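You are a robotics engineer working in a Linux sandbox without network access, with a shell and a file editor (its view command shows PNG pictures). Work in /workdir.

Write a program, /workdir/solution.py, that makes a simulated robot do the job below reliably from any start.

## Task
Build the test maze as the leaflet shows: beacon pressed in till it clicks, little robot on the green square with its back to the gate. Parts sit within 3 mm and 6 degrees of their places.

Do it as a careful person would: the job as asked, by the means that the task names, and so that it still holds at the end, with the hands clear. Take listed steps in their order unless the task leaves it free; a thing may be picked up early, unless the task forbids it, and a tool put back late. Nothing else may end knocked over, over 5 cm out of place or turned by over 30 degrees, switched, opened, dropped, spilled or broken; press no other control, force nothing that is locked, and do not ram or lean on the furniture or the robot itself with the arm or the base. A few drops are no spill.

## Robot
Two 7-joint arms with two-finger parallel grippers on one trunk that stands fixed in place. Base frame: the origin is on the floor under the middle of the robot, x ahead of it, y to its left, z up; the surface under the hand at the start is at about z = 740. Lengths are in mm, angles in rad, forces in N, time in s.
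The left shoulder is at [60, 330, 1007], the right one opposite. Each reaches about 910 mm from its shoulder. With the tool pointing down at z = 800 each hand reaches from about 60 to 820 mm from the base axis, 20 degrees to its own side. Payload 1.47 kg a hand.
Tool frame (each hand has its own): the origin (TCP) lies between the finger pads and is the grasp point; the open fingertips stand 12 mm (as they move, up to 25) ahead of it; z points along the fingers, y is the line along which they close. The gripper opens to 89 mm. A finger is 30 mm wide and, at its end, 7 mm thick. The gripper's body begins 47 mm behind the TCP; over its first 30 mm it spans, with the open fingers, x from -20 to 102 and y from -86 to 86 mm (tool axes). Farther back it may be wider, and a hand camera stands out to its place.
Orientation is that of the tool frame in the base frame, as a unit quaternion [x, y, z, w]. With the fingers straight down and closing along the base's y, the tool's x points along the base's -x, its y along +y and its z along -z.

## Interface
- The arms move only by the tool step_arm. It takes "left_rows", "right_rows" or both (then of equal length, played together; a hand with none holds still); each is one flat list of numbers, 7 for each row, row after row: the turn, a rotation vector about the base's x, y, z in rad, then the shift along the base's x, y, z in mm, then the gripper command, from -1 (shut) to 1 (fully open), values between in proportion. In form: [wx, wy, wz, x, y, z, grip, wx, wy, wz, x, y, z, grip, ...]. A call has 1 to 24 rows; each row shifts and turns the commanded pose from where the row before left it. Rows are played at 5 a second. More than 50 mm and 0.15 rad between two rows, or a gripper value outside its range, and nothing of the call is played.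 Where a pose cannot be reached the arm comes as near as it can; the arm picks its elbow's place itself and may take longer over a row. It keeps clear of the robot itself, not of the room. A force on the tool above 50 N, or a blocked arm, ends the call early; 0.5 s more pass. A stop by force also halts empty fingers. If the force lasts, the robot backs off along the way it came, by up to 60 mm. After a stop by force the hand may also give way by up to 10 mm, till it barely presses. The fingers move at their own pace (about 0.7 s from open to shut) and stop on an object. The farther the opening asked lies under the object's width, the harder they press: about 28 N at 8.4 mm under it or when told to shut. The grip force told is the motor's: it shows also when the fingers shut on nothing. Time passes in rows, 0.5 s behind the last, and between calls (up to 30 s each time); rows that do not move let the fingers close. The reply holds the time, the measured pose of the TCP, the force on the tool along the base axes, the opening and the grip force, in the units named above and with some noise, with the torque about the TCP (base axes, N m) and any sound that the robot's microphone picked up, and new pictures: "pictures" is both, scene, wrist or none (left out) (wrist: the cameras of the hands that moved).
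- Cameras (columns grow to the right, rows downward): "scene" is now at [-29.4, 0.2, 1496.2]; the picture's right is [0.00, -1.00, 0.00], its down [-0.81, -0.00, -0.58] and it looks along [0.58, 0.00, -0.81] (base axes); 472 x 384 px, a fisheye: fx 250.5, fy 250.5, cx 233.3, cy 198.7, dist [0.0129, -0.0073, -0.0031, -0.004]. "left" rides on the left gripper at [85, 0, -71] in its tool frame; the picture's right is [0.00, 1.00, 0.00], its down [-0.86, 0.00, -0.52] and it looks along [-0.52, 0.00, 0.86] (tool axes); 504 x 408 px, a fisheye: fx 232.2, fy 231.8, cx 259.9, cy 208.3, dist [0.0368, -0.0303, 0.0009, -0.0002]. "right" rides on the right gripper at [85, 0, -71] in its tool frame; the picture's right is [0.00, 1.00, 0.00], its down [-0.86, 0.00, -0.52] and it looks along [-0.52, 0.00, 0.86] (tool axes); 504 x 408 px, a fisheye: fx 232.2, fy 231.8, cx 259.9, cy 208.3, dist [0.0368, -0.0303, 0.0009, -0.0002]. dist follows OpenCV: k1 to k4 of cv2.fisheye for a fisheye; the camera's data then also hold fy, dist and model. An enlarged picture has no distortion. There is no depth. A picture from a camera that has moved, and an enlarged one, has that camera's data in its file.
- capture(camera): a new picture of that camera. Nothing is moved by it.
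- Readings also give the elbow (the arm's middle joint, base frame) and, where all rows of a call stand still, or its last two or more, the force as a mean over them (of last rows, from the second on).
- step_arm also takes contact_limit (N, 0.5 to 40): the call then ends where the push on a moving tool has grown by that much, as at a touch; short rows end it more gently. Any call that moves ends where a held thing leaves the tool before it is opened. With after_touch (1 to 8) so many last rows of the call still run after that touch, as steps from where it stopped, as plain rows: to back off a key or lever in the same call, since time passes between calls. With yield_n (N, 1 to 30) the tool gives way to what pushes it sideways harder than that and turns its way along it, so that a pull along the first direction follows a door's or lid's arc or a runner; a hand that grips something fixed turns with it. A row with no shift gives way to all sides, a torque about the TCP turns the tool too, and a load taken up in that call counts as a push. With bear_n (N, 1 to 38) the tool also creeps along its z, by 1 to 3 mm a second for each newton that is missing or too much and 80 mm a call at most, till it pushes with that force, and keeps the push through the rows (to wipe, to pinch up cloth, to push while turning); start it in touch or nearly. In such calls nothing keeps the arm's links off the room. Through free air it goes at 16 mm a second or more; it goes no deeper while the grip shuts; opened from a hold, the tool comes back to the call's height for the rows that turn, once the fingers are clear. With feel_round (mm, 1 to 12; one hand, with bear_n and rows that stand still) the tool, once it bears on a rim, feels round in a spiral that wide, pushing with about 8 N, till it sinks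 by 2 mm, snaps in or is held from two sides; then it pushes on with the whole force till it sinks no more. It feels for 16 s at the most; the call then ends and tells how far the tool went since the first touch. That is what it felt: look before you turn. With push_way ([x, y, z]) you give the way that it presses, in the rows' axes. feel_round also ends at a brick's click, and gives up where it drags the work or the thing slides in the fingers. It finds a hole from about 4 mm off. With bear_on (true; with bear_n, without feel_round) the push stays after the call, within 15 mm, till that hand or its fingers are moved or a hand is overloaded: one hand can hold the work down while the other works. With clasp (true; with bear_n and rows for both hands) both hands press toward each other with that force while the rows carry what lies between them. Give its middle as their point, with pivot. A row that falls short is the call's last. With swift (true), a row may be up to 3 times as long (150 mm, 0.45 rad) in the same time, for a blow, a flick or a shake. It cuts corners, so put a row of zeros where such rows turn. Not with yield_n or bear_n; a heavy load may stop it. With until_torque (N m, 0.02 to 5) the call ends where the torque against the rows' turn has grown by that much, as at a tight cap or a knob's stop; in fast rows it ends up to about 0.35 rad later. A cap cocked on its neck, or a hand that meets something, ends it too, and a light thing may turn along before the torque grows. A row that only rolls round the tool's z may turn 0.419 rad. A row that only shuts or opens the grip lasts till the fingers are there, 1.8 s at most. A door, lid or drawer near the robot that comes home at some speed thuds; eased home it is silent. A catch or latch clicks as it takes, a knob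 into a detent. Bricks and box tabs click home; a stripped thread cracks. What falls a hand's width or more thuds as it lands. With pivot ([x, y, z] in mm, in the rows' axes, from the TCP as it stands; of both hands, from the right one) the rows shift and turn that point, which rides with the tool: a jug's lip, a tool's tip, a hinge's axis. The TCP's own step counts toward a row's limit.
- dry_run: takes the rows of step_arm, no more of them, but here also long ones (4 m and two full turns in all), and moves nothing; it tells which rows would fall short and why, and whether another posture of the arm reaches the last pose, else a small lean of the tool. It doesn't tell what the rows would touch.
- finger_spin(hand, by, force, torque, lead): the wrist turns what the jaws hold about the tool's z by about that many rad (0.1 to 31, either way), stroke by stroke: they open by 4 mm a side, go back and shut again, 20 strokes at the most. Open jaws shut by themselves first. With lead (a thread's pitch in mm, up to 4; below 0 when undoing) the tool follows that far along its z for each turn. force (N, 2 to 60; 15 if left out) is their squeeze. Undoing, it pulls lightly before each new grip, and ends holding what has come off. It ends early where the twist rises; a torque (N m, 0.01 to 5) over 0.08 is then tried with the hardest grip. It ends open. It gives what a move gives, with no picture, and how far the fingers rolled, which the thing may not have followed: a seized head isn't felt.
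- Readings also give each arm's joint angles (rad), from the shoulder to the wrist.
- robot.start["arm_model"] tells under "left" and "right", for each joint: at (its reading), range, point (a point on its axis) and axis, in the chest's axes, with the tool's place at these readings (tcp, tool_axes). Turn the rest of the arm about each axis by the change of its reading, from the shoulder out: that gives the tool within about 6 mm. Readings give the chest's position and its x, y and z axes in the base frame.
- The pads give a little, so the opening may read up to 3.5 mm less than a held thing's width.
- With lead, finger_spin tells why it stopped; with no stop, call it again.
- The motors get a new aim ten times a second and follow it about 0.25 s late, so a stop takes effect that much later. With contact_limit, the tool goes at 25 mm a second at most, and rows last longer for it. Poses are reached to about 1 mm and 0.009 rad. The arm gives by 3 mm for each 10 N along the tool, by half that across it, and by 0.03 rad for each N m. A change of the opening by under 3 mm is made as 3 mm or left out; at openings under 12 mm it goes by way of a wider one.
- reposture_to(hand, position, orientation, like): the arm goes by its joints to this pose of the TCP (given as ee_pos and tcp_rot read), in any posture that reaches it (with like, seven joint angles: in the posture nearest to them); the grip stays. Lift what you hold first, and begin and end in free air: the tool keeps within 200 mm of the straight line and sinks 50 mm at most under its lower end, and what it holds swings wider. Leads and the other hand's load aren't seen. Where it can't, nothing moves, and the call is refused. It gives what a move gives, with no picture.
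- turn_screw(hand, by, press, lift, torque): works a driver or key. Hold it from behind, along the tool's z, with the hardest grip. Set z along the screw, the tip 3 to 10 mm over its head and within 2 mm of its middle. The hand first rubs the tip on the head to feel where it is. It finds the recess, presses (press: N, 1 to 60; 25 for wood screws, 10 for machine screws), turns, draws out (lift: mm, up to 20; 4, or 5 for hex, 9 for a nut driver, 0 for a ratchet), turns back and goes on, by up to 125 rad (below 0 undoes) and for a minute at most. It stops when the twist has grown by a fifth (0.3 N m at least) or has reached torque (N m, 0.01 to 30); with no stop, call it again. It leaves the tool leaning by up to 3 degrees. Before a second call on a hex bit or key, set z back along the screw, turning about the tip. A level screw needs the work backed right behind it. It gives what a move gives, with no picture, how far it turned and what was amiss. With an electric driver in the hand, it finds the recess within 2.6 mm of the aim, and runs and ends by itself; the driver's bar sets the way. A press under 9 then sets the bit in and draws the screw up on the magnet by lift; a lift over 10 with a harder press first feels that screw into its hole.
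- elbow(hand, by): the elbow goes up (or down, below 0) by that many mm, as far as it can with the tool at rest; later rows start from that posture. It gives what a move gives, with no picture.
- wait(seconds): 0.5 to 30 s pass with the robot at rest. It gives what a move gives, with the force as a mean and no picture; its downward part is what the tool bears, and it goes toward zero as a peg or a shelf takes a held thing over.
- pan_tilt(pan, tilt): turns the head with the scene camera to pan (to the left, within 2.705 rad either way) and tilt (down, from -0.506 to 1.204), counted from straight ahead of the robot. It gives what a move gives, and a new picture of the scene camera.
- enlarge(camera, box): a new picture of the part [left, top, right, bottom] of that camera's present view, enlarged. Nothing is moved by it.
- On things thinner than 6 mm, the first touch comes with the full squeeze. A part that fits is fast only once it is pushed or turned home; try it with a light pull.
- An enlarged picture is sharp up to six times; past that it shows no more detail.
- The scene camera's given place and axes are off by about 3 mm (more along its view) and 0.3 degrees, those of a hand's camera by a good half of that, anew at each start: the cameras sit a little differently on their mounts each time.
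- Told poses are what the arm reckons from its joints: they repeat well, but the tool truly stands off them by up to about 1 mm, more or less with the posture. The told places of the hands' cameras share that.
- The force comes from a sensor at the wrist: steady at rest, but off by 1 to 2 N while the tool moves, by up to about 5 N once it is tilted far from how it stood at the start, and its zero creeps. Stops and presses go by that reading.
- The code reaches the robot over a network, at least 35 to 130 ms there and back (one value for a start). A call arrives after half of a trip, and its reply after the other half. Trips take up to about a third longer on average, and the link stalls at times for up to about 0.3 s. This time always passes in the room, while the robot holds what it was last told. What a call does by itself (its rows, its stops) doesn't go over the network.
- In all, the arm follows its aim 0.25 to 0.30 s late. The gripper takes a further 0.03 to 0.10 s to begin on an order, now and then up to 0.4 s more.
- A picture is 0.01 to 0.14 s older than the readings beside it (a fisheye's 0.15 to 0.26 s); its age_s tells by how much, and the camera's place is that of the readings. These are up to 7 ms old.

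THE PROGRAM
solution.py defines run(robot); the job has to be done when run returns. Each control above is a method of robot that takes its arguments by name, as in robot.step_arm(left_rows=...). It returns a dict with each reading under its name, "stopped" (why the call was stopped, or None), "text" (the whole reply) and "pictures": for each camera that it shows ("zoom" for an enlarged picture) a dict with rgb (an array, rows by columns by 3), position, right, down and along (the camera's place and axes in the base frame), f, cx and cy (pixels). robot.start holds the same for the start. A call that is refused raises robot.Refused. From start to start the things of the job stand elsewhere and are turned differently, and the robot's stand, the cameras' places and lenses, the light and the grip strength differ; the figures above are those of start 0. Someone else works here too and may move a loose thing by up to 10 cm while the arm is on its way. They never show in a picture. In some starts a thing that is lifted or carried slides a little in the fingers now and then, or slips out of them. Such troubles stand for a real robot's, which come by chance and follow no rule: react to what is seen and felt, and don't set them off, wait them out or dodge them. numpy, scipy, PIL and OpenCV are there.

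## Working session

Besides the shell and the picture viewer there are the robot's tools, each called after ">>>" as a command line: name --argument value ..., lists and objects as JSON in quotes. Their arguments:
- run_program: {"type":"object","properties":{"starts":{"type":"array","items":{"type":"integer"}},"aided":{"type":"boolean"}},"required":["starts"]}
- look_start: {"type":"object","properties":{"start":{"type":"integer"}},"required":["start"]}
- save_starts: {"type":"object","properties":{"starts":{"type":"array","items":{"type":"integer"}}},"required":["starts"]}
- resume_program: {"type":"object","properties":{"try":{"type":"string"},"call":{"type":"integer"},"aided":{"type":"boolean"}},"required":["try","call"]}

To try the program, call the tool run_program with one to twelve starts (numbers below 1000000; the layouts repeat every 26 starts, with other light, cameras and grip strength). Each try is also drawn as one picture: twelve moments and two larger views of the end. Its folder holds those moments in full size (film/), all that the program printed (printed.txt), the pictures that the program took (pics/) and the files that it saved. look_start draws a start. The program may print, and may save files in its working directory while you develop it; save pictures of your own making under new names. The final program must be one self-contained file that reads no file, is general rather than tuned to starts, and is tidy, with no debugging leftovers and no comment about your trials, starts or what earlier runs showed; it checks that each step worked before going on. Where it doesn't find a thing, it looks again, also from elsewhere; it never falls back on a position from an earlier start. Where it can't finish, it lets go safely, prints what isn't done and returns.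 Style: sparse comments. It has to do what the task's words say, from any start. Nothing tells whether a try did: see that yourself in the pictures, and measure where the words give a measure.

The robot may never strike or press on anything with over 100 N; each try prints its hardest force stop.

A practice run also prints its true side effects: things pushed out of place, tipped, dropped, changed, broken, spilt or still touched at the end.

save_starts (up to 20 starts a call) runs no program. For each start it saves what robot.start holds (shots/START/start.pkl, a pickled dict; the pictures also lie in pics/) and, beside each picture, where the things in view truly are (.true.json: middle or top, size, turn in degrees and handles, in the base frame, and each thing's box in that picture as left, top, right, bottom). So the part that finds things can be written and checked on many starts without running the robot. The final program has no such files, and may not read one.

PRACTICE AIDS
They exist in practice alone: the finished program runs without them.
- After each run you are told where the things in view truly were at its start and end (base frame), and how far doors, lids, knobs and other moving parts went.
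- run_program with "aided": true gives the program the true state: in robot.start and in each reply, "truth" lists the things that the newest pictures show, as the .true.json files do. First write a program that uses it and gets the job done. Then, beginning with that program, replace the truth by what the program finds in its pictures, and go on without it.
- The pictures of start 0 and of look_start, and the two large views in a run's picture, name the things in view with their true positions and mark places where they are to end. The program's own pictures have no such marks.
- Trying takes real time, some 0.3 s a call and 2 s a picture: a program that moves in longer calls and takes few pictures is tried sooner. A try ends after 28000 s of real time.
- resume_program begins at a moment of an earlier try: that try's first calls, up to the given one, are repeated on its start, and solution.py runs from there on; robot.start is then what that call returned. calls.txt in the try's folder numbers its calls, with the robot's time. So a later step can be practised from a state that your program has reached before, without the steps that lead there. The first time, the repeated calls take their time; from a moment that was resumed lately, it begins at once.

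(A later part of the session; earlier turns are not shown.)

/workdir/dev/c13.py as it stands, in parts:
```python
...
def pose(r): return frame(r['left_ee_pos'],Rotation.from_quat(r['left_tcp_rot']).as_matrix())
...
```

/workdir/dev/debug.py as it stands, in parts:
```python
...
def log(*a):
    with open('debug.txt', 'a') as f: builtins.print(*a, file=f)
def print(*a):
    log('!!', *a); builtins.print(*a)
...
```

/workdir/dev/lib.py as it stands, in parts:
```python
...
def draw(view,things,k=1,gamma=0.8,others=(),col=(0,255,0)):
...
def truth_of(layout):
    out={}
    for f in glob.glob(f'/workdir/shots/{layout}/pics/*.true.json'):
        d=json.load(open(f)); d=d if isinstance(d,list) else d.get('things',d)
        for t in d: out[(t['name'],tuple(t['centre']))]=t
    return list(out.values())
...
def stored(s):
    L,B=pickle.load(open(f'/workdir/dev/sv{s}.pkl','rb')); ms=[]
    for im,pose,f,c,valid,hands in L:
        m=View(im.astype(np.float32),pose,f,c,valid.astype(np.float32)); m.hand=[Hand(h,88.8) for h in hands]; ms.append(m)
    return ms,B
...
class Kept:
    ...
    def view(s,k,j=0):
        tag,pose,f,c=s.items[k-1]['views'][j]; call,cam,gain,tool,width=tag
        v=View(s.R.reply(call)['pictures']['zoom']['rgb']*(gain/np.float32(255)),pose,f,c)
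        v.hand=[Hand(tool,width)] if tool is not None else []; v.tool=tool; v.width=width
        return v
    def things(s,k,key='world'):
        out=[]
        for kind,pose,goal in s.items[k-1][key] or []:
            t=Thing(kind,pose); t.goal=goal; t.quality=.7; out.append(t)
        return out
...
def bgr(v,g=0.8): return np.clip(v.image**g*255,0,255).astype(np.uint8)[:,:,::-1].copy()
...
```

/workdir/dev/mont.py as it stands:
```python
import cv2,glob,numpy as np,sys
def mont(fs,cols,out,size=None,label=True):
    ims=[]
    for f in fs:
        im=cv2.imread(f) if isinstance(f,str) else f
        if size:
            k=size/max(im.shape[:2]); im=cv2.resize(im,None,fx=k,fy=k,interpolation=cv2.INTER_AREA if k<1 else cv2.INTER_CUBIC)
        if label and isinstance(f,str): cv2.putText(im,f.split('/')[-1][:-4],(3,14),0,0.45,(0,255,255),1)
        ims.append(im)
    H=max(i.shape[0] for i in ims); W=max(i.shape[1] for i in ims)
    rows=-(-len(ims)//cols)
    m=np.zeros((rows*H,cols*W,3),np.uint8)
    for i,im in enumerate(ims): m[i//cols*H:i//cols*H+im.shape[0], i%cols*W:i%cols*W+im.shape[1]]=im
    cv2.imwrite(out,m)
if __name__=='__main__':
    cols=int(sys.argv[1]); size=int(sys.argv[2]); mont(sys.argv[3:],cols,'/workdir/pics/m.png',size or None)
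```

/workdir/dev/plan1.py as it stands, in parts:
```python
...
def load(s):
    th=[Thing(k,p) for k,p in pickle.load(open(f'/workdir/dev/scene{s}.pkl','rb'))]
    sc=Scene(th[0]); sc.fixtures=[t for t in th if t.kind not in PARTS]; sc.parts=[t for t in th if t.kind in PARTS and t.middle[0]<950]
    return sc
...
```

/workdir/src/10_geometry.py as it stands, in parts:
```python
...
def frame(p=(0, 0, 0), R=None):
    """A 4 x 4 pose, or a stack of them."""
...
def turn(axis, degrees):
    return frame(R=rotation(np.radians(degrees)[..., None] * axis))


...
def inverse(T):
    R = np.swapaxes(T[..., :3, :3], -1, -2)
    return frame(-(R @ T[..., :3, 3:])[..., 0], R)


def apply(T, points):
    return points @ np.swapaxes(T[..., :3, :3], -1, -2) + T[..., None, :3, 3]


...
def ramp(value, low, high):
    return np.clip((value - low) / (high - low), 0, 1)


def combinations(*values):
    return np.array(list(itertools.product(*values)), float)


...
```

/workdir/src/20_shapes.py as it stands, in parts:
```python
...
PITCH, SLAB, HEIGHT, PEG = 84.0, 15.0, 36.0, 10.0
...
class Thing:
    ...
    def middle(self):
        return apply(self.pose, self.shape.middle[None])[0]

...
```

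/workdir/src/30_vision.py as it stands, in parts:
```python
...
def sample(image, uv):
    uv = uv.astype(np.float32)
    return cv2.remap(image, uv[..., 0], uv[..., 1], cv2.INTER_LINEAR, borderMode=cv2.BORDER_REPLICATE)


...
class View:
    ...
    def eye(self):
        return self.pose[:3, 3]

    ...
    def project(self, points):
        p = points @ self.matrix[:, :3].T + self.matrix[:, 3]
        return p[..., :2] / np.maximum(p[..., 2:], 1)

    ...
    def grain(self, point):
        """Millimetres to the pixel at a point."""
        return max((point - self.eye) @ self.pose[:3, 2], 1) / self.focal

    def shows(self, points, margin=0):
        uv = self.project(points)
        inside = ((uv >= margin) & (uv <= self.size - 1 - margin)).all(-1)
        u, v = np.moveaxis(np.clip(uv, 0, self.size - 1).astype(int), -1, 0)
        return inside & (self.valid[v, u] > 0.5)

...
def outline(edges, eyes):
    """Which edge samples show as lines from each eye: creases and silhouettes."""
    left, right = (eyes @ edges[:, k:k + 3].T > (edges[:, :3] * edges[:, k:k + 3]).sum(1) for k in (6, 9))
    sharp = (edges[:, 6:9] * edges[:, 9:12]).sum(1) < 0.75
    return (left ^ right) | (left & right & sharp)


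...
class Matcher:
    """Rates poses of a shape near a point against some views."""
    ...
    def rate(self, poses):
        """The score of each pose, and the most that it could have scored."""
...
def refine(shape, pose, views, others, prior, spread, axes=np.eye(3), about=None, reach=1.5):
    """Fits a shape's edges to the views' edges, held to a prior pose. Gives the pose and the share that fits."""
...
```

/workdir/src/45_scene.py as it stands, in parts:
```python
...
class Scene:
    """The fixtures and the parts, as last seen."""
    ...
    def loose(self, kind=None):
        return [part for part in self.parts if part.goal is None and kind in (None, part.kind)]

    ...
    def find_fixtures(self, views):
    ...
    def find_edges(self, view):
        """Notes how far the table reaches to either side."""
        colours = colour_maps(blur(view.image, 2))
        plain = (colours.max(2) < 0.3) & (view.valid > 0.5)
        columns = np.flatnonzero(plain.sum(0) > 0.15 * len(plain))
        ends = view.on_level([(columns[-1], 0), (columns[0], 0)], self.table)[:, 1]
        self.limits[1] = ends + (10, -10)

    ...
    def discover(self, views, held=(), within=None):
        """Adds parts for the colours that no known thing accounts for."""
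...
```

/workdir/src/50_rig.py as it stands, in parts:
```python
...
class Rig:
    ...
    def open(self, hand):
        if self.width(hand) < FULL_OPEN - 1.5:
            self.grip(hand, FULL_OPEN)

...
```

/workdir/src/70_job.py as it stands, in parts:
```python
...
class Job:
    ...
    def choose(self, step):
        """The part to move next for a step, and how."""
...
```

```bash
cd /workdir && export OMP_NUM_THREADS=1 && cat > /tmp/a.py <<'E'
exec(open('/workdir/dev/lib.py').read())
K=Kept('024_start55')
prev=None
for k,it in enumerate(K.items,1):
    if it['world'] is None: continue
    s=sorted(tuple(Thing(kind,p).middle.round().astype(int).tolist()) for kind,p,g in it['world'] if kind=='post' and g is None)
    if prev is None or len(s)!=len(prev): print(k,it['name'],it.get('point'),it.get('radius'),s)
    prev=s
    if k>75: break
E
python3 /tmp/a.py
```

```text
1 survey None None [(470, 329, 763), (546, 498, 762), (586, 248, 762), (624, 265, 762), (693, 445, 762), (739, 438, 762)]
6 load None None [(470, 329, 763), (586, 248, 762), (624, 265, 762), (693, 445, 762), (739, 438, 762)]
10 placed None None [(470, 329, 763), (586, 248, 762), (624, 265, 762), (626, 136, 767), (693, 445, 762), (739, 438, 762)]
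11 before [692.57 444.65 762.49] 120 [(470, 329, 763), (586, 248, 762), (624, 265, 762), (693, 445, 762), (739, 438, 762)]
15 load None None [(470, 329, 763), (586, 248, 762), (624, 265, 762), (739, 439, 762)]
18 inspect None None [(587, 248, 762), (594, 236, 777), (625, 265, 762), (710, 132, 777), (739, 439, 762)]
26 load None None [(587, 248, 762), (594, 236, 777), (625, 265, 762), (739, 439, 762)]
30 placed None None [(587, 248, 762), (594, 236, 777), (625, 265, 762), (710, -33, 769), (739, 439, 762)]
31 review None None [(587, 248, 762), (594, 236, 777), (625, 265, 762), (739, 439, 762)]
36 load None None [(587, 248, 762), (594, 236, 777), (625, 265, 762)]
40 placed None None [(587, 248, 762), (594, 236, 777), (625, 265, 762), (709, 135, 767)]
41 before [624.7  264.8  762.24] 120 [(587, 248, 762), (594, 236, 777), (625, 265, 762)]
42 inspect None None [(586, 249, 762), (623, 266, 762)]
45 load None None [(586, 248, 762)]
49 placed None None [(586, 248, 762), (625, 51, 767)]
50 before [585.54 248.49 762.43] 120 [(586, 248, 762)]
54 load None None []
58 placed None None [(710, 51, 769)]
65 load None None []
69 placed None None [(626, -33, 767)]
70 before [501.1  109.09 750.96] 120 []
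```

```bash
cd /workdir && cat > /tmp/a.py <<'E'
import pickle,glob,numpy as np
for f in sorted(glob.glob('/workdir/runs/024*/log.pkl')):
    L=pickle.load(open(f,'rb')); print(f)
    prev=None
    for j,(n,kw,r) in enumerate(L):
        if isinstance(r,dict) and r.get('truth'):
            for t in r['truth']:
                if 'gate' in t['name']:
                    s=str({k:v for k,v in t.items() if k not in('box','boxes','name','in')})
                    key=(tuple(np.round(np.array(t['centre'])/30)),round(t['tilt']/20))
                    if key!=prev: print(j,s[:250])
                    prev=key
E
python3 /tmp/a.py; ls shots; python3 - <<'E'
import glob,json
for s in range(13):
    out={}
    for f in glob.glob(f'/workdir/shots/{s}/pics/*.true.json'):
        d=json.load(open(f)); d=d if isinstance(d,list) else d.get('things',d)
        for t in d:
            if 'gate' in t['name'] or 'robot' in t['name']: out[t['name']]=(t['centre'],t['yaw'],t['tilt'])
    print(s,out)
E
```

```text
/workdir/runs/024_start52/log.pkl
0 {'centre': [464.0, -304.0, 758.0], 'size': [74.0, 10.0, 36.0], 'yaw': -93.0, 'tilt': 0, 'foot_top_z': [740.0, 776.0]}
/workdir/runs/024_start53/log.pkl
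0 {'centre': [534.0, -372.0, 745.0], 'size': [74.0, 10.0, 36.0], 'yaw': -175.0, 'tilt': 90, 'foot_top_z': [740.0, 750.0]}
623 {'centre': [534.0, -372.0, 842.0], 'size': [74.0, 10.0, 36.0], 'yaw': -175.0, 'tilt': 90, 'foot_top_z': [836.0, 847.0]}
625 {'centre': [349.0, -299.0, 855.0], 'size': [74.0, 10.0, 36.0], 'yaw': 83.0, 'tilt': 0, 'foot_top_z': [836.0, 873.0]}
630 {'centre': [349.0, -299.0, 764.0], 'size': [74.0, 10.0, 36.0], 'yaw': 83.0, 'tilt': 0, 'foot_top_z': [746.0, 782.0]}
652 {'centre': [350.0, -299.0, 857.0], 'size': [74.0, 10.0, 36.0], 'yaw': 83.0, 'tilt': 0, 'foot_top_z': [839.0, 875.0]}
654 {'centre': [489.0, 127.0, 857.0], 'size': [74.0, 10.0, 36.0], 'yaw': 90.0, 'tilt': 0, 'foot_top_z': [839.0, 875.0]}
659 {'centre': [490.0, 127.0, 815.0], 'size': [74.0, 10.0, 36.0], 'yaw': 90.0, 'tilt': 0, 'foot_top_z': [797.0, 834.0]}
665 {'centre': [490.0, 126.0, 773.0], 'size': [74.0, 10.0, 36.0], 'yaw': 90.0, 'tilt': 0, 'foot_top_z': [755.0, 791.0]}
/workdir/runs/024_start54/log.pkl
0 {'centre': [711.0, -221.0, 758.0], 'size': [74.0, 10.0, 36.0], 'yaw': -8.0, 'tilt': 0, 'foot_top_z': [740.0, 776.0]}
/workdir/runs/024_start55/log.pkl
0 {'centre': [413.0, -53.0, 758.0], 'size': [74.0, 10.0, 36.0], 'yaw': -124.0, 'tilt': 0, 'foot_top_z': [740.0, 776.0]}
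652 {'centre': [413.0, -53.0, 855.0], 'size': [74.0, 10.0, 36.0], 'yaw': -124.0, 'tilt': 0, 'foot_top_z': [837.0, 873.0]}
654 {'centre': [540.0, 177.0, 855.0], 'size': [74.0, 10.0, 36.0], 'yaw': -90.0, 'tilt': 0, 'foot_top_z': [837.0, 873.0]}
658 {'centre': [540.0, 176.0, 813.0], 'size': [74.0, 10.0, 36.0], 'yaw': -90.0, 'tilt': 1, 'foot_top_z': [795.0, 832.0]}
664 {'centre': [540.0, 176.0, 773.0], 'size': [74.0, 10.0, 36.0], 'yaw': -90.0, 'tilt': 0, 'foot_top_z': [755.0, 791.0]}
/workdir/runs/024_start56/log.pkl
0 {'centre': [366.0, -343.0, 758.0], 'size': [74.0, 10.0, 36.0], 'yaw': 143.0, 'tilt': 0, 'foot_top_z': [740.0, 776.0]}
585 {'centre': [366.0, -342.0, 856.0], 'size': [74.0, 10.0, 36.0], 'yaw': 143.0, 'tilt': 0, 'foot_top_z': [838.0, 874.0]}
587 {'centre': [491.0, 75.0, 857.0], 'size': [74.0, 10.0, 36.0], 'yaw': 90.0, 'tilt': 0, 'foot_top_z': [839.0, 875.0]}
590 {'centre': [490.0, 76.0, 857.0], 'size': [74.0, 10.0, 36.0], 'yaw': 90.0, 'tilt': 0, 'foot_top_z': [839.0, 875.0]}
591 {'centre': [490.0, 76.0, 816.0], 'size': [74.0, 10.0, 36.0], 'yaw': 90.0, 'tilt': 1, 'foot_top_z': [797.0, 834.0]}
592 {'centre': [491.0, 75.0, 817.0], 'size': [74.0, 10.0, 36.0], 'yaw': 90.0, 'tilt': 1, 'foot_top_z': [799.0, 835.0]}
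595 {'centre': [491.0, 76.0, 816.0], 'size': [74.0, 10.0, 36.0], 'yaw': 90.0, 'tilt': 1, 'foot_top_z': [797.0, 834.0]}
598 {'centre': [490.0, 76.0, 773.0], 'size': [74.0, 10.0, 36.0], 'yaw': 90.0, 'tilt': 0, 'foot_top_z': [755.0, 791.0]}
/workdir/runs/024_start57/log.pkl
0 {'centre': [611.0, -366.0, 763.0], 'size': [74.0, 10.0, 36.0], 'yaw': 78.0, 'tilt': 9, 'foot_top_z': [739.0, 786.0]}
709 {'centre': [612.0, -366.0, 862.0], 'size': [74.0, 10.0, 36.0], 'yaw': 78.0, 'tilt': 9, 'foot_top_z': [838.0, 885.0]}
711 {'centre': [522.0, -18.0, 856.0], 'size': [74.0, 10.0, 36.0], 'yaw': -144.0, 'tilt': 2, 'foot_top_z': [838.0, 874.0]}
712 {'centre': [489.0, 126.0, 856.0], 'size': [74.0, 10.0, 36.0], 'yaw': -90.0, 'tilt': 0, 'foot_top_z': [838.0, 874.0]}
716 {'centre': [489.0, 126.0, 813.0], 'size': [74.0, 10.0, 36.0], 'yaw': -90.0, 'tilt': 0, 'foot_top_z': [795.0, 831.0]}
722 {'centre': [490.0, 126.0, 773.0], 'size': [74.0, 10.0, 36.0], 'yaw': -90.0, 'tilt': 0, 'foot_top_z': [755.0, 791.0]}
0
1
10
11
12
2
3
4
5
6
7
8
9
0 {'green gate': ([464.0, -304.0, 758.0], -93.0, 0), 'little robot': ([530.0, 497.0, 766.0], 47.0, 0)}
1 {'green gate': ([534.0, -372.0, 745.0], -175.0, 90), 'little robot': ([401.0, 368.0, 766.0], -82.0, 0)}
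2 {'green gate': ([711.0, -221.0, 758.0], -8.0, 0), 'little robot': ([338.0, 115.0, 766.0], 171.0, 0)}
3 {'green gate': ([413.0, -53.0, 758.0], -124.0, 0), 'little robot': ([422.0, 149.0, 766.0], 167.0, 0)}
4 {'green gate': ([366.0, -343.0, 758.0], 143.0, 0), 'little robot': ([658.0, 444.0, 766.0], 144.0, 0)}
5 {'green gate': ([610.0, -366.0, 763.0], 78.0, 9), 'little robot': ([567.0, 479.0, 766.0], 18.0, 0)}
6 {'green gate': ([416.0, -160.0, 758.0], 0.0, 0), 'little robot': ([700.0, 568.0, 766.0], -45.0, 0)}
7 {'green gate': ([616.0, -175.0, 765.0], -83.0, 2), 'little robot': ([790.0, 406.0, 766.0], 173.0, 0)}
8 {'green gate': ([374.0, -352.0, 758.0], 143.0, 0), 'little robot': ([354.0, 144.0, 766.0], 17.0, 0)}
9 {'green gate': ([440.0, -351.0, 758.0], 112.0, 0), 'little robot': ([389.0, 252.0, 766.0], 176.0, 0)}
10 {'green gate': ([400.0, -80.0, 758.0], -91.0, 0), 'little robot': ([654.0, 491.0, 766.0], -14.0, 0)}
11 {'green gate': ([506.0, -320.0, 745.0], 32.0, 90), 'little robot': ([375.0, -21.0, 766.0], 71.0, 0)}
12 {'green gate': ([338.0, -28.0, 758.0], -153.0, 0), 'little robot': ([326.0, 179.0, 766.0], -53.0, 0)}
```

```bash
cd /workdir && awk '/MOVE gate/,0' runs/024_start53/debug.txt | grep '\[k\|MOVE' | head -30
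```

```text
MOVE gate at [535, -372, 745] 90 [('right', 74, 0, 5.3), ('left', 10, 0, 5.2)] 950.9
   [k189 inspect c615]
   [k191 inspect c618]
   [k193 inspect c627]
   [k194 load c628]
   [k195 load c632]
   [k197 inspect c639]
MOVE gate at [349, -299, 757] 0 [('left', 10, 0, 5.2)] 1003.0
   [k199 inspect c644]
   [k201 inspect c647]
   [k202 load c657]
   [k203 aim c657]
   [k204 load c661]
   [k205 aim c661]
   [k206 load c664]
   [k207 placed c670]
   [k208 review c676]
```

```bash
cd /workdir && cat > /tmp/a.py <<'E'
exec(open('/workdir/dev/lib.py').read())
K=Kept('024_start53')
for i,k in enumerate((188,190,195,200)):
    v=K.view(k); cv2.imwrite(f'/tmp/g{i}.png',bgr(v,0.7)); print(v.image.shape,v.focal)
E
python3 /tmp/a.py && python3 dev/mont.py 2 800 /tmp/g0.png /tmp/g1.png /tmp/g2.png /tmp/g3.png
```

```text
(504, 504, 3) 267.9
(504, 504, 3) 410.2
(504, 504, 3) 457.4
(504, 504, 3) 468.8
```

View /workdir/pics/m.png

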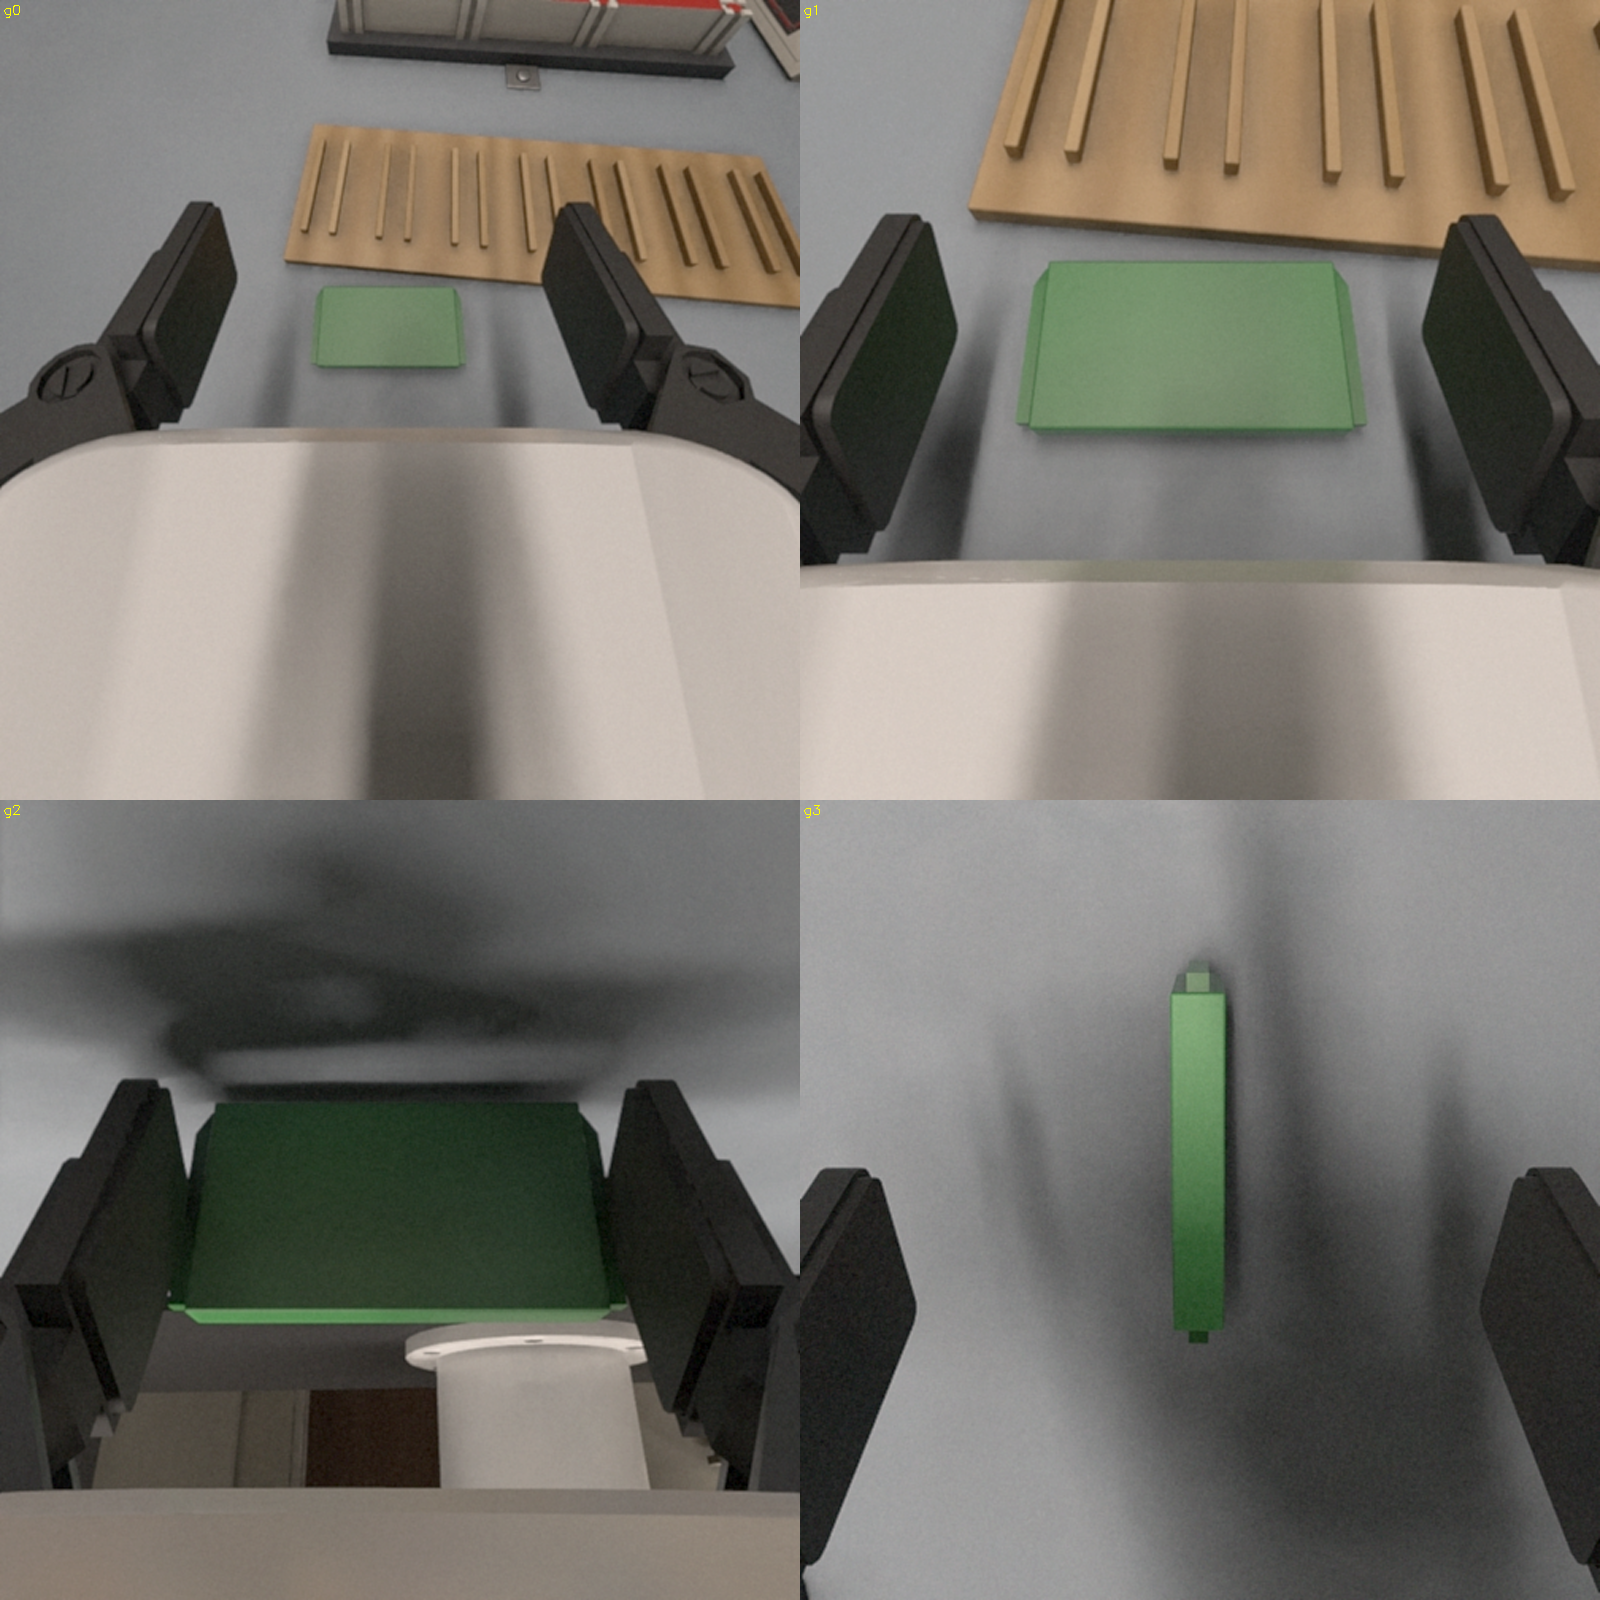

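```bash
cd /workdir && sed -n 1,357p src/30_vision.py
```

```text
# ---------------------------------------------------------------- pictures

def blur(image, sigma):
    return cv2.GaussianBlur(image, (0, 0), sigma)


def grown(mask, pixels):
    return cv2.dilate(mask, cv2.getStructuringElement(cv2.MORPH_ELLIPSE, (2 * pixels + 1,) * 2))


def sample(image, uv):
    uv = uv.astype(np.float32)
    return cv2.remap(image, uv[..., 0], uv[..., 1], cv2.INTER_LINEAR, borderMode=cv2.BORDER_REPLICATE)


def colour_maps(image):
    """How well each pixel fits each colour, in a picture balanced so that the table is neutral."""
    hue, saturation, value = cv2.split(cv2.cvtColor(image + np.float32(0.01), cv2.COLOR_RGB2HSV))
    hue = np.where(hue > 300, hue - 360, hue)

    def band(a, b, c, d):
        return np.minimum(ramp(hue, a, b), ramp(hue, d, c))

    lit = ramp(value, 0.05, 0.09)
    maps = [band(-20, 5, 70, 95) * ramp(saturation, 0.05, 0.14) * ramp(saturation, 0.52, 0.42),
            band(-30, -18, 13, 19) * ramp(saturation, 0.33, 0.48),
            band(72, 88, 150, 175) * ramp(saturation, 0.12, 0.22) * ramp(saturation * value, 0.02, 0.04),
            band(36, 41, 58, 68) * ramp(saturation, 0.4, 0.58),
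            band(11, 16, 28, 34) * ramp(saturation, 0.72, 0.84),
            band(185, 200, 240, 260) * ramp(saturation, 0.2, 0.38),
            band(18, 24, 40, 46) * ramp(saturation, 0.38, 0.48) * ramp(saturation, 0.92, 0.8)]
    return np.dstack([m * lit for m in maps] + [ramp(value, 0.3, 0.2)]).astype(np.float32)


class View:
    """A pinhole picture. `known` marks, colour by colour, what things already found account for."""

    def __init__(self, image, pose, focal, centre, valid=None, known=None):
        self.image, self.pose, self.focal, self.centre = image, pose, focal, np.array(centre, float)
        self.size = np.array(image.shape[1::-1])
        self.valid = np.ones(image.shape[:2], np.float32) if valid is None else valid
        self.known = np.zeros(image.shape[:2] + (PLAIN + 1,), np.uint8) if known is None else known
        self.hand, self.floor = [], None

    @property
    def eye(self):
        return self.pose[:3, 3]

    @property
    def matrix(self):
        K = np.array([[self.focal, 0, self.centre[0]], [0, self.focal, self.centre[1]], [0, 0, 1]])
        return K @ inverse(self.pose)[:3]

    def project(self, points):
        p = points @ self.matrix[:, :3].T + self.matrix[:, 3]
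        return p[..., :2] / np.maximum(p[..., 2:], 1)

    def rays(self, uv):
        xy = (np.asarray(uv, float) - self.centre) / self.focal
        return np.concatenate([xy, np.ones_like(xy[..., :1])], -1) @ self.pose[:3, :3].T

    def on_level(self, uv, z):
        rays = self.rays(uv)
        return self.eye + rays * (z - self.eye[2]) / np.minimum(rays[..., 2:], -0.05)

    def grain(self, point):
        """Millimetres to the pixel at a point."""
        return max((point - self.eye) @ self.pose[:3, 2], 1) / self.focal

    def shows(self, points, margin=0):
        uv = self.project(points)
        inside = ((uv >= margin) & (uv <= self.size - 1 - margin)).all(-1)
        u, v = np.moveaxis(np.clip(uv, 0, self.size - 1).astype(int), -1, 0)
        return inside & (self.valid[v, u] > 0.5)

    def patch(self, point, radius, grain):
        """The surroundings of a point at about that many millimetres to the pixel."""
        own = self.grain(point)
        stretch = norm(point - self.eye) / (own * self.focal)
        middle, reach = self.project(point), 1.15 * radius * stretch / own + 3
        low = np.clip(middle - reach, 0, self.size).astype(int)
        high = np.clip(middle + reach, 0, self.size).astype(int)
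        scale = min(1.0, own / grain)
        if ((high - low) * scale).min() < 6:
            return None

        def cut(image):
            image = np.ascontiguousarray(image[low[1]:high[1], low[0]:high[0]])
            layers = [cv2.resize(c, None, fx=scale, fy=scale, interpolation=cv2.INTER_AREA) for c in cv2.split(image)]
            return cv2.merge(layers)

        patch = View(cut(self.image), self.pose, self.focal * scale, (self.centre - low + 0.5) * scale - 0.5,
                     cut(self.valid), cut(self.known))
        patch.hand, patch.floor = self.hand, self.floor
        return patch

    def ahead(self, corners):
        """The part of a polygon that lies in front of the camera."""
        depths = (corners - self.eye) @ self.pose[:3, 2] - 15
        if depths.min() > 0:
            return corners
        kept = []
        for a, b, s, t in zip(corners, np.roll(corners, -1, 0), depths, np.roll(depths, -1)):
            kept += [a] * int(s > 0) + ([a + (b - a) * s / (s - t)] if s * t < 0 else [])
        return np.array(kept)

    def mark(self, things, margin=1.5):
        """Notes which colours these things put where."""
        for thing in things:
            layers = {}
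            for solid in thing.shape.solids:
                for corners, normal, colour in solid.faces:
                    corners = self.ahead(apply(thing.pose, corners))
                    if len(corners) and (self.eye - corners[0]) @ thing.pose[:3, :3] @ normal > 0:
                        colour = PLAIN if thing.kind == 'leaflet' else colour
                        layers.setdefault(colour, []).append(np.clip(self.project(corners), -3e4, 3e4))
            pixels = int(np.clip(round(margin / self.grain(thing.middle)), 1, 12))
            for colour, outlines in layers.items():
                points = np.vstack(outlines)
                low = np.clip(points.min(0) - pixels - 1, 0, self.size).astype(int)
                high = np.clip(points.max(0) + pixels + 2, 0, self.size).astype(int)
                if (high > low).all():
                    layer = np.zeros((high - low)[::-1], np.uint8)
                    for outline in outlines:
                        cv2.fillConvexPoly(layer, np.round((outline - low) * 8).astype(np.int32), 255, shift=3)
                    self.known[low[1]:high[1], low[0]:high[0], colour] |= grown(layer, pixels)
        known = self.known[::4, ::4]
        ground = (known[..., DARK] > 0) & (known.sum(2) == 255) & (self.valid[::4, ::4] > 0.5)
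        if ground.sum() > 50:
            self.floor = np.percentile(self.image[::4, ::4][ground].mean(1), 80)

    def evidence(self):
        """Per colour: +1 where it shows unexplained, 0 where a known thing may hide it, else -1.

        Two more layers hold the strength and the doubled direction of unexplained edges."""
        image = blur(self.image, 0.7)
        colours, known = colour_maps(image), self.known.astype(np.float32) / 255
        unsure = 0.0
        if self.floor:
            unsure = known[..., DARK] * colours[..., GREY] * ramp(image.mean(2) / self.floor, 1.7, 1.3)
            colours[..., GREY] -= unsure
        explained = np.maximum((colours * known[..., :PLAIN])[..., :WOOD].max(2), known[..., PLAIN])
        explained = np.maximum(explained, known[..., GREY] * (1 - colours[..., RED:WOOD].max(2)))
        fresh = colours[..., :DARK] * (1 - known[..., :DARK]) * (1 - known[..., PLAIN:])
        faces = fresh - (1 - colours[..., :DARK]) * (1 - explained[..., None])
        faces[..., GREY] = np.minimum(faces[..., GREY] + 0.7 * unsure, fresh[..., GREY])
        root = np.sqrt(image)
        gx, gy = cv2.Sobel(root, -1, 1, 0) / 8, cv2.Sobel(root, -1, 0, 1) / 8
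        xx, yy, xy = (gx * gx).mean(2), (gy * gy).mean(2), (gx * gy).mean(2)
        gain = 1 / (np.maximum(xx + yy, 0.5 * grown(xx + yy, 1)) + 0.012 ** 2) * (1 - explained)
        edges = np.dstack([(xx - yy) * gain, 2 * xy * gain])
        return np.dstack([faces, edges]) * self.valid[..., None]


def mosaic(tiles, level, xs, ys, grain):
    """Pictures from one place, joined into one that looks straight down."""
    eye = tiles[0].eye
    pose = frame(eye, np.array([-Y, -X, -Z]).T)
    size = int((ys[1] - ys[0]) / grain), int((xs[1] - xs[0]) / grain)
    whole = View(np.zeros(size[::-1] + (3,), np.float32), pose, (eye[2] - level) / grain,
                 ((ys[1] - eye[1]) / grain, (xs[1] - eye[0]) / grain))
    total = np.zeros(size[::-1], np.float32)
    for tile in tiles:
        warp = whole.matrix[:, :3] @ np.linalg.inv(tile.matrix[:, :3])
        u, v = (np.minimum(np.arange(n), np.arange(n)[::-1]).astype(np.float32) for n in tile.size)
        weight = cv2.warpPerspective(np.outer(v, u) * (tile.focal / 1000) ** 3, warp, size).astype(np.float32)
        whole.image += cv2.warpPerspective(tile.image, warp, size) * weight[..., None]
        total += weight
    whole.image /= total[..., None] + 1e-9
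    whole.valid = cv2.erode((total > 0).astype(np.float32), np.ones((9, 9)))
    whole.hand = tiles[0].hand
    return whole


# ---------------------------------------------------------------- fitting shapes to pictures

def blocked(points, eye, planes, slack):
    """Which points convex solids, grown by slack, hide from the eye."""
    if not len(planes) or not len(points):
        return np.zeros(len(points), bool)
    normals = planes[..., :3].reshape(-1, 3).T.astype(np.float32)
    start = (points.astype(np.float32) @ normals).reshape(len(points), *planes.shape[:2]) + planes[..., 3] - slack
    end = planes[..., :3] @ eye + planes[..., 3] - slack
    with np.errstate(divide='ignore', invalid='ignore'):
        t = start / (start - end)
    enter = np.where(start > 0, np.where(end < 0, t, 2), 0).max(2)
    leave = np.where((start <= 0) & (end > 0), t, 1).min(2)
    return (enter < leave).any(1)


def box_planes(boxes, halves):
    normals = np.concatenate([boxes[:, :3, :3], -boxes[:, :3, :3]], 2).transpose(0, 2, 1)
    offsets = -(normals @ boxes[:, :3, 3:])[..., 0] - np.tile(halves, 2)
    return np.concatenate([normals, offsets[..., None]], 2)


def in_sight(shape, pose, points, view, others):
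    """Which of a shape's points are seen, past itself, the hand and other things."""
    world = apply(pose, points)
    seen = view.shows(world, 3)
    boxes, halves = boxes_in(list(others) + view.hand)
    middle = apply(pose, shape.middle[None])[0]
    line = view.eye - middle
    along = np.clip((boxes[:, :3, 3] - middle) @ line / (line @ line), 0, 1)
    near = norm(middle + along[:, None] * line - boxes[:, :3, 3]) < shape.radius + norm(halves)
    towards = world[seen] + 2.0 * unit(view.eye - world[seen])
    seen[seen] = ~blocked(towards, view.eye, box_planes(boxes[near], halves[near]), 0.3)
    seen[seen] = ~blocked(points[seen], apply(inverse(pose), view.eye[None])[0], shape.planes, -0.02)
    return seen


def outline(edges, eyes):
    """Which edge samples show as lines from each eye: creases and silhouettes."""
    left, right = (eyes @ edges[:, k:k + 3].T > (edges[:, :3] * edges[:, k:k + 3]).sum(1) for k in (6, 9))
    sharp = (edges[:, 6:9] * edges[:, 9:12]).sum(1) < 0.75
    return (left ^ right) | (left & right & sharp)


def thinned(rows, weights, count):
    """About `count` of the rows, drawn evenly by weight, and the weight each stands for."""
    if len(rows) <= count:
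        return rows, weights
    marks = (np.arange(count) + 0.5) / count * weights.sum()
    order = np.argsort((np.arange(len(rows)) * 0.618034) % 1)
    return rows[order[np.searchsorted(np.cumsum(weights[order]), marks)]], np.full(count, weights.sum() / count)


class Matcher:
    """Rates poses of a shape near a point against some views."""
    COLOUR_WEIGHT = np.array([0.6, 3, 1.5, 1.5, 2.5, 1.5, 1])
    EDGE_WEIGHT = 3.0

    def __init__(self, views, point, radius, grain):
        patches = [view.patch(point, radius, grain) for view in views]
        self.layers = [(p, np.pad(p.evidence(), ((1, 1), (1, 1), (0, 0)))) for p in patches if p is not None]
        self.samples, self.local = [], False

    def choose(self, shape, count, pose=None, others=(), tint=1.0):
        """Picks the samples to use; with a pose, those seen at that pose. Tint weighs colours against edges."""
        self.samples, self.local = [], pose is not None
        for view, _ in self.layers:
            spots, edges = shape.spots, shape.edges
            if pose is not None:
                eye = apply(inverse(pose), view.eye[None])
                spots = spots[((eye - spots[:, :3]) * spots[:, 3:6]).sum(1) > 0]
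                edges = edges[outline(edges, eye)[0]]
                spots = spots[in_sight(shape, pose, spots[:, :3], view, others)]
                edges = edges[in_sight(shape, pose, edges[:, :3], view, others)]
            spots, areas = thinned(spots, abs(spots[:, 6]) * self.COLOUR_WEIGHT[spots[:, 7].astype(int)], count)
            self.samples.append((spots, tint * areas * np.sign(spots[:, 6])) + thinned(edges, edges[:, 12], count))
        return self

    def rate(self, poses):
        """The score of each pose, and the most that it could have scored."""
        score, most = np.zeros(len(poses)), np.full(len(poses), 1e-9)
        for (view, maps), (spots, areas, edges, lengths) in zip(self.layers, self.samples):
            M = (view.matrix @ poses).astype(np.float32)
            eyes = apply(inverse(poses), view.eye[None])[:, 0]

            def locate(points):
                p = M[..., :3] @ points.T.astype(np.float32) + M[..., 3:]
                u, v = p[:, 0] / p[:, 2], p[:, 1] / p[:, 2]
                column = np.clip(u + 1.5, 0, maps.shape[1] - 1).astype(np.intp)
                row = np.clip(v + 1.5, 0, maps.shape[0] - 1).astype(np.intp)
                return u, v, (row * maps.shape[1] + column) * maps.shape[2]

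            facing = eyes @ spots[:, 3:6].T - (spots[:, :3] * spots[:, 3:6]).sum(1)
            weights = np.maximum(facing / norm(eyes)[:, None], 0) * areas
            score += (maps.take(locate(spots[:, :3])[2] + spots[:, 7].astype(np.intp)) * weights).sum(1)
            most += abs(weights).sum(1)
            u, v, index = locate(edges[:, :3])
            d = M[..., :3] @ edges[:, 3:6].T.astype(np.float32)
            du, dv = d[:, 0] - u * d[:, 2], d[:, 1] - v * d[:, 2]
            square = du * du + dv * dv + 1e-6
            response = (maps.take(index + DARK) * (dv * dv - du * du) - maps.take(index + DARK + 1) * 2 * du * dv) / square
            weights = outline(edges, eyes) * lengths * np.minimum(np.sqrt(square) / view.focal, 1) * self.EDGE_WEIGHT
            score += (response * weights).sum(1)
            most += weights.sum(1)
        return score, most

    def best(self, poses):
        return poses[self.ranking(poses)]

    def ranking(self, poses):
        score, most = np.hstack([self.rate(poses[i:i + 2000]) for i in range(0, len(poses) + 1, 2000)])
        return np.argsort(-score / most if self.local else -score)

    def climb(self, shape, pose, spread, rounds=5, count=150, axes=np.eye(3)):
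        """Cross-entropy search about a pose; spread is in mm and degrees along the given axes."""
        about = apply(pose, shape.middle[None])[0]
        mean, deviation = np.zeros(6), np.array(spread, float) * np.repeat([1, np.pi / 180], 3)
        basis = np.kron(np.eye(2), axes).T
        for _ in range(rounds):
            steps = mean + RNG.standard_normal((count, 6)) * deviation
            steps[0] = mean
            best = steps[self.ranking(nudged(pose, steps @ basis, about))[:count // 12]]
            mean, deviation = best.mean(0), 0.7 * best.std(0) + 0.25 * deviation
        return nudged(pose, mean @ basis, about)


def edge_offsets(view, points, tangents, reach):
    """How far from each point, across its edge, the picture has one; and how much to trust that."""
    uv = view.project(points)
    along = unit(view.project(points + 0.1 * tangents) - uv)
    across = along[:, ::-1] * (1, -1)
    steps = np.arange(-reach - 1.5, reach + 1.6, 0.5)
    lines = uv[:, None] + steps[:, None] * across[:, None]
    profile = sum(sample(view.smooth, lines + k * along[:, None]) for k in (-1.5, 0, 1.5)) / 3
    slope = norm(profile[:, 2:] - profile[:, :-2]) / np.sqrt(3)
    before, peak, after = slope[:, :-2], slope[:, 1:-1], slope[:, 2:]
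    offsets = steps[2:-2] + 0.25 * (before - after) / np.minimum(before - 2 * peak + after, -1e-9)
    strength = peak ** 2 / (peak ** 2 + 0.012 ** 2) * (peak >= before) * (peak > after)
    choice = (strength * np.exp(-0.5 * np.minimum((offsets / (0.6 * reach)) ** 2, 50))).argmax(1)
    rows = np.arange(len(uv))
    return uv, across, np.clip(offsets[rows, choice], -reach, reach), strength[rows, choice]


def refine(shape, pose, views, others, prior, spread, axes=np.eye(3), about=None, reach=1.5):
    """Fits a shape's edges to the views' edges, held to a prior pose. Gives the pose and the share that fits."""
    if about is None:
        about = apply(prior, shape.middle[None])[0]
    stiffness = np.kron(np.eye(2), axes).T / (np.array(spread) * np.repeat([1, np.pi / 180], 3))[:, None]
    sets = []
    for view in views:
        edges = shape.edges[outline(shape.edges, apply(inverse(pose), view.eye[None]))[0]]
        edges = edges[in_sight(shape, pose, edges[:, :3], view, others)]
        if len(edges) >= 6:
            if not hasattr(view, 'smooth'):
                view.smooth = blur(view.image, 0.8)
            sets.append((view, edges))
    share = 0.0
    for distance in (reach, reach, 0.7 * reach, 0.5 * reach, 0.4, 0.3, 0.3) if sets else ():
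        rows, values, fits = [], [], []
        for view, edges in sets:
            points = apply(pose, edges[:, :3])
            grain = view.grain(points.mean(0))
            pixels = max(distance / grain, 1.5)
            uv, across, offset, strength = edge_offsets(view, points, edges[:, 3:6] @ pose[:3, :3].T, round(2 * pixels) / 2)
            slope = np.stack([((view.project(points + 0.01 * e) - uv) * across).sum(1) * 100 for e in np.eye(3)], 1)
            weight = np.sqrt(strength / (1 + (2.5 * offset / pixels) ** 2)) / max(1.0, 0.25 / grain)
            rows.append(np.hstack([slope, np.cross(points - about, slope)]) * weight[:, None])
            values.append(offset * weight)
            fits.append((abs(offset) < max(0.8, 0.3 / grain)) * (strength > 0.4))
        change = pose @ inverse(prior)
        error = np.r_[apply(change, about[None])[0] - about, rotvec(change[:3, :3])]
        A, b = np.vstack(rows + [stiffness]), np.concatenate(values + [-stiffness @ error])
        pose = nudged(pose, np.linalg.solve(A.T @ A, A.T @ b), about)
        share = np.concatenate(fits).mean()
    return pose, share


def sight_axes(sight, side):
    """Two axes across a line of sight, the second near `side`, and one along it."""
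    across = unit(np.cross(side, sight))
    return np.array([across, np.cross(unit(sight), across), unit(sight)]).T
```

```bash
cd /workdir && export OMP_NUM_THREADS=1 && cat > /tmp/a.py <<'E'
exec(open('/workdir/dev/lib.py').read())
def ev(pose,view,xs,zs):
    poses=np.array([pose, pose @ frame(HEIGHT * Z) @ turn(X, 180)])
    pts=apply(poses, combinations(np.r_[xs,-np.array(xs)],[0],zs))
    rgb=sample(view.image,view.project(pts))
    g=ramp(rgb[...,1]/rgb.mean(-1),1.0,1.25)
    return g.mean(1)
K=Kept('024_start53')
for k in (189,191):
    v=K.view(k); g=[t for t in K.things(k) if t.kind=='gate'][0]
    print(g.pose[:3,2],v.grain(g.middle),[ev(g.pose,v,xs,zs) for xs,zs in (((36,36.4),(34.2,34.8)),((35.5,36,36.5),(33.5,34.2,34.9)),((35,35.6,36.2),(34.4,34.9)))])
    if k==191:
        im=draw(v,[g],3); uv=v.project(g.middle)*3; cv2.imwrite('/workdir/pics/m.png',im[int(uv[1])-250:int(uv[1])+250,int(uv[0])-400:int(uv[0])+400])
for d in ('024_start53','011_start27','011_start37'):
  try:
    if d.startswith('024'): job,views=None,None; continue
  except Exception as e: print(e)
E
python3 /tmp/a.py; cat dev/detect.py; ls dev/*.pkl
```

```text
[ 0.08 -1.   -0.  ] 0.7957900263082357 [array([0.63, 0.2 ], dtype=float32), array([0.68, 0.34], dtype=float32), array([0.7 , 0.39], dtype=float32)]
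[ 0.09 -1.    0.  ] 0.3621803355928208 [array([0.7 , 0.41], dtype=float32), array([0.75, 0.67], dtype=float32), array([0.73, 0.73], dtype=float32)]
exec(open('/workdir/dev/lib.py').read())
for s in map(int,sys.argv[1:]):
    ms,B=stored(s); t=time.time()
    sc=Scene(Thing('board',B)); sc.find_edges(ms[0]); sc.find_fixtures(ms); t1=time.time()-t
    sc.discover(ms)
    print(s,'t %.1f %.1f'%(t1,time.time()-t),sc.limits[1],[(f.kind[:4],*(f.pose[:2,3]-B[:2,3]).round().tolist(),round(float(heading(f.pose)),1)) for f in sc.fixtures[1:]])
    left=list(sc.parts); errs=[]
    for tr in truth_of(s):
        kind,c,yaw,tilt=truthpose(tr)
        if kind not in PARTS: continue
        near=[p for p in left if p.kind==kind and norm(p.middle-c)<15]
        if not near: print('   MISSING',kind,c,yaw,tilt); continue
        p=min(near,key=lambda p:norm(p.middle-c)); left.remove(p)
        e=p.middle-c; dl=lean(p.pose)-tilt
        errs.append(e)
        if norm(e)>3 or abs(dl)>3 or p.quality<.5: print('   off',kind,c,e.round(1),'lean',lean(p.pose).round(1),tilt,'q %.2f'%p.quality)
    for p in left: print('   EXTRA',p,lean(p.pose).round(),'q %.2f'%p.quality)
    pickle.dump([(t.kind,t.pose) for t in sc.things()],open(f'/workdir/dev/scene{s}.pkl','wb'))
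    if len(sys.argv)==2:
        cv2.imwrite('/workdir/pics/a.png',draw(ms[0],sc.things()))
        cv2.imwrite('/workdir/pics/b.png',np.hstack([draw(m,sc.things()) for m in ms[1:]]))
dev/ba2.pkl
dev/fingers.pkl
dev/scene0.pkl
dev/scene1.pkl
dev/scene10.pkl
dev/scene11.pkl
dev/scene12.pkl
dev/scene2.pkl
dev/scene3.pkl
dev/scene4.pkl
dev/scene5.pkl
dev/scene6.pkl
dev/scene7.pkl
dev/scene8.pkl
dev/scene9.pkl
dev/sv0.pkl
dev/sv1.pkl
dev/sv10.pkl
dev/sv11.pkl
dev/sv12.pkl
dev/sv2.pkl
dev/sv3.pkl
dev/sv4.pkl
dev/sv5.pkl
dev/sv6.pkl
dev/sv7.pkl
dev/sv8.pkl
dev/sv9.pkl
```

View /workdir/pics/m.png

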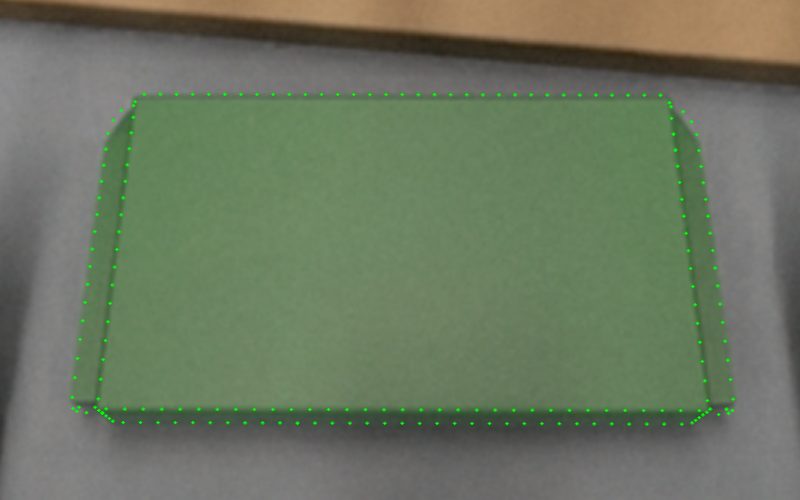

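```bash
cd /workdir && export OMP_NUM_THREADS=1 && cat > /tmp/a.py <<'E'
exec(open('/workdir/dev/lib.py').read())
def ev(pose,view,xs,zs,ys=(-2,2)):
    poses=np.array([pose, pose @ frame(HEIGHT * Z) @ turn(X, 180)])
    pts=apply(poses, combinations(np.r_[xs,-np.array(xs)],ys,zs))
    rgb=sample(view.image,view.project(pts))
    g=rgb[...,1]/rgb.mean(-1)-1
    return (g[0]-g[1]).mean()/g.max()
K=Kept('024_start53')
opts=(((36,36.4),(34.2,34.8)),((36.3,),(34.7,)),((35.6,36.4),(33.8,34.8)))
for k in (189,191):
    v=K.view(k); g=[t for t in K.things(k) if t.kind=='gate'][0]
    print(g.pose[:3,2],v.grain(g.middle),np.array([ev(g.pose,v,*o) for o in opts]))
    for p in (g.pose, g.pose @ frame(HEIGHT * Z) @ turn(X, 180)):
        q,sh=refine(g.shape,p,[v],[],p,(2,2,.4,.1,.1,5))
        m=Matcher([v],g.middle,50,0.3).choose(g.shape,1000,q,[]); s,mo=m.rate(q[None]); print('   ',sh,s/mo,np.array([ev(q,v,*o) for o in opts]))
for s in (1,11):
    ms,B=stored(s); sc=Scene(Thing('board',B)); sc.find_edges(ms[0]); sc.find_fixtures(ms); sc.discover(ms)
    g=sc.loose('gate')[0]; print(s,g,g.pose[:3,2],[t for t in truth_of(s) if 'gate' in t['name']][0]['yaw'])
    for v in ms:
        if v.shows(g.middle[None])[0]: print('  ',v.grain(g.middle),np.array([ev(g.pose,v,*o) for o in opts]))
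E
python3 /tmp/a.py
```

```text
[ 0.08 -1.   -0.  ] 0.7957900263082357 [0.54 0.65 0.34]
    0.676923076923077 [0.91] [0.5  0.62 0.29]
    0.6373056994818653 [0.92] [-0.51 -0.62 -0.32]
[ 0.09 -1.    0.  ] 0.3621803355928208 [ 0.01 -0.01 -0.01]
    0.6649484536082474 [0.92] [ 0.01 -0.   -0.01]
    0.694300518134715 [0.92] [-0.02 -0.01  0.01]
1 gate at [533, -372, 745] [ 0.09 -1.   -0.  ] -175.0
   0.8512951303398476 [0.33 0.28 0.36]
   0.8594043586766461 [0.09 0.09 0.07]
11 gate at [497, -314, 757] [-0.53  0.85  0.  ] 32.0
   0.8419832634640284 [-0.47 -0.47 -0.51]
   0.8424065221031701 [-0.55 -0.56 -0.54]
```

```bash
cd /workdir && export OMP_NUM_THREADS=1 && cat > /tmp/a.py <<'E'
exec(open('/workdir/dev/lib.py').read())
K=Kept('024_start53')
k=191
v=K.view(k); g=[t for t in K.things(k) if t.kind=='gate'][0]; pose=g.pose
print(apply(inverse(pose),v.eye[None]))
poses=np.array([pose, pose @ frame(HEIGHT * Z) @ turn(X, 180)])
pts=apply(poses, combinations((-36.3,36.3),(-2,2),(34.7,)))
rgb=sample(v.image,v.project(pts)); print(rgb[...,1]/rgb.mean(-1)-1)
im=cv2.resize(bgr(v),None,fx=8,fy=8,interpolation=cv2.INTER_CUBIC)
for uv,c in zip(v.project(pts),((0,0,255),(255,0,0))):
    for u,w in (uv+.5)*8: cv2.circle(im,(int(u),int(w)),3,c,-1)
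e=g.shape.edges[outline(g.shape.edges,apply(inverse(pose),v.eye[None]))[0]]
for u,w in (v.project(apply(pose,e[:,:3]))+.5)*8: cv2.circle(im,(int(u),int(w)),2,(0,255,0),-1)
out=[]
for c in (v.project(pts).reshape(4,2,2).mean(1)*8).astype(int): out.append(im[c[1]-150:c[1]+150,c[0]-150:c[0]+150])
cv2.imwrite('/workdir/pics/m.png',np.hstack(out))
E
python3 /tmp/a.py
```

```text
[[ -0.66 152.63  57.05]]
[[0.09 0.19 0.1  0.18]
 [0.   0.28 0.   0.29]]
```

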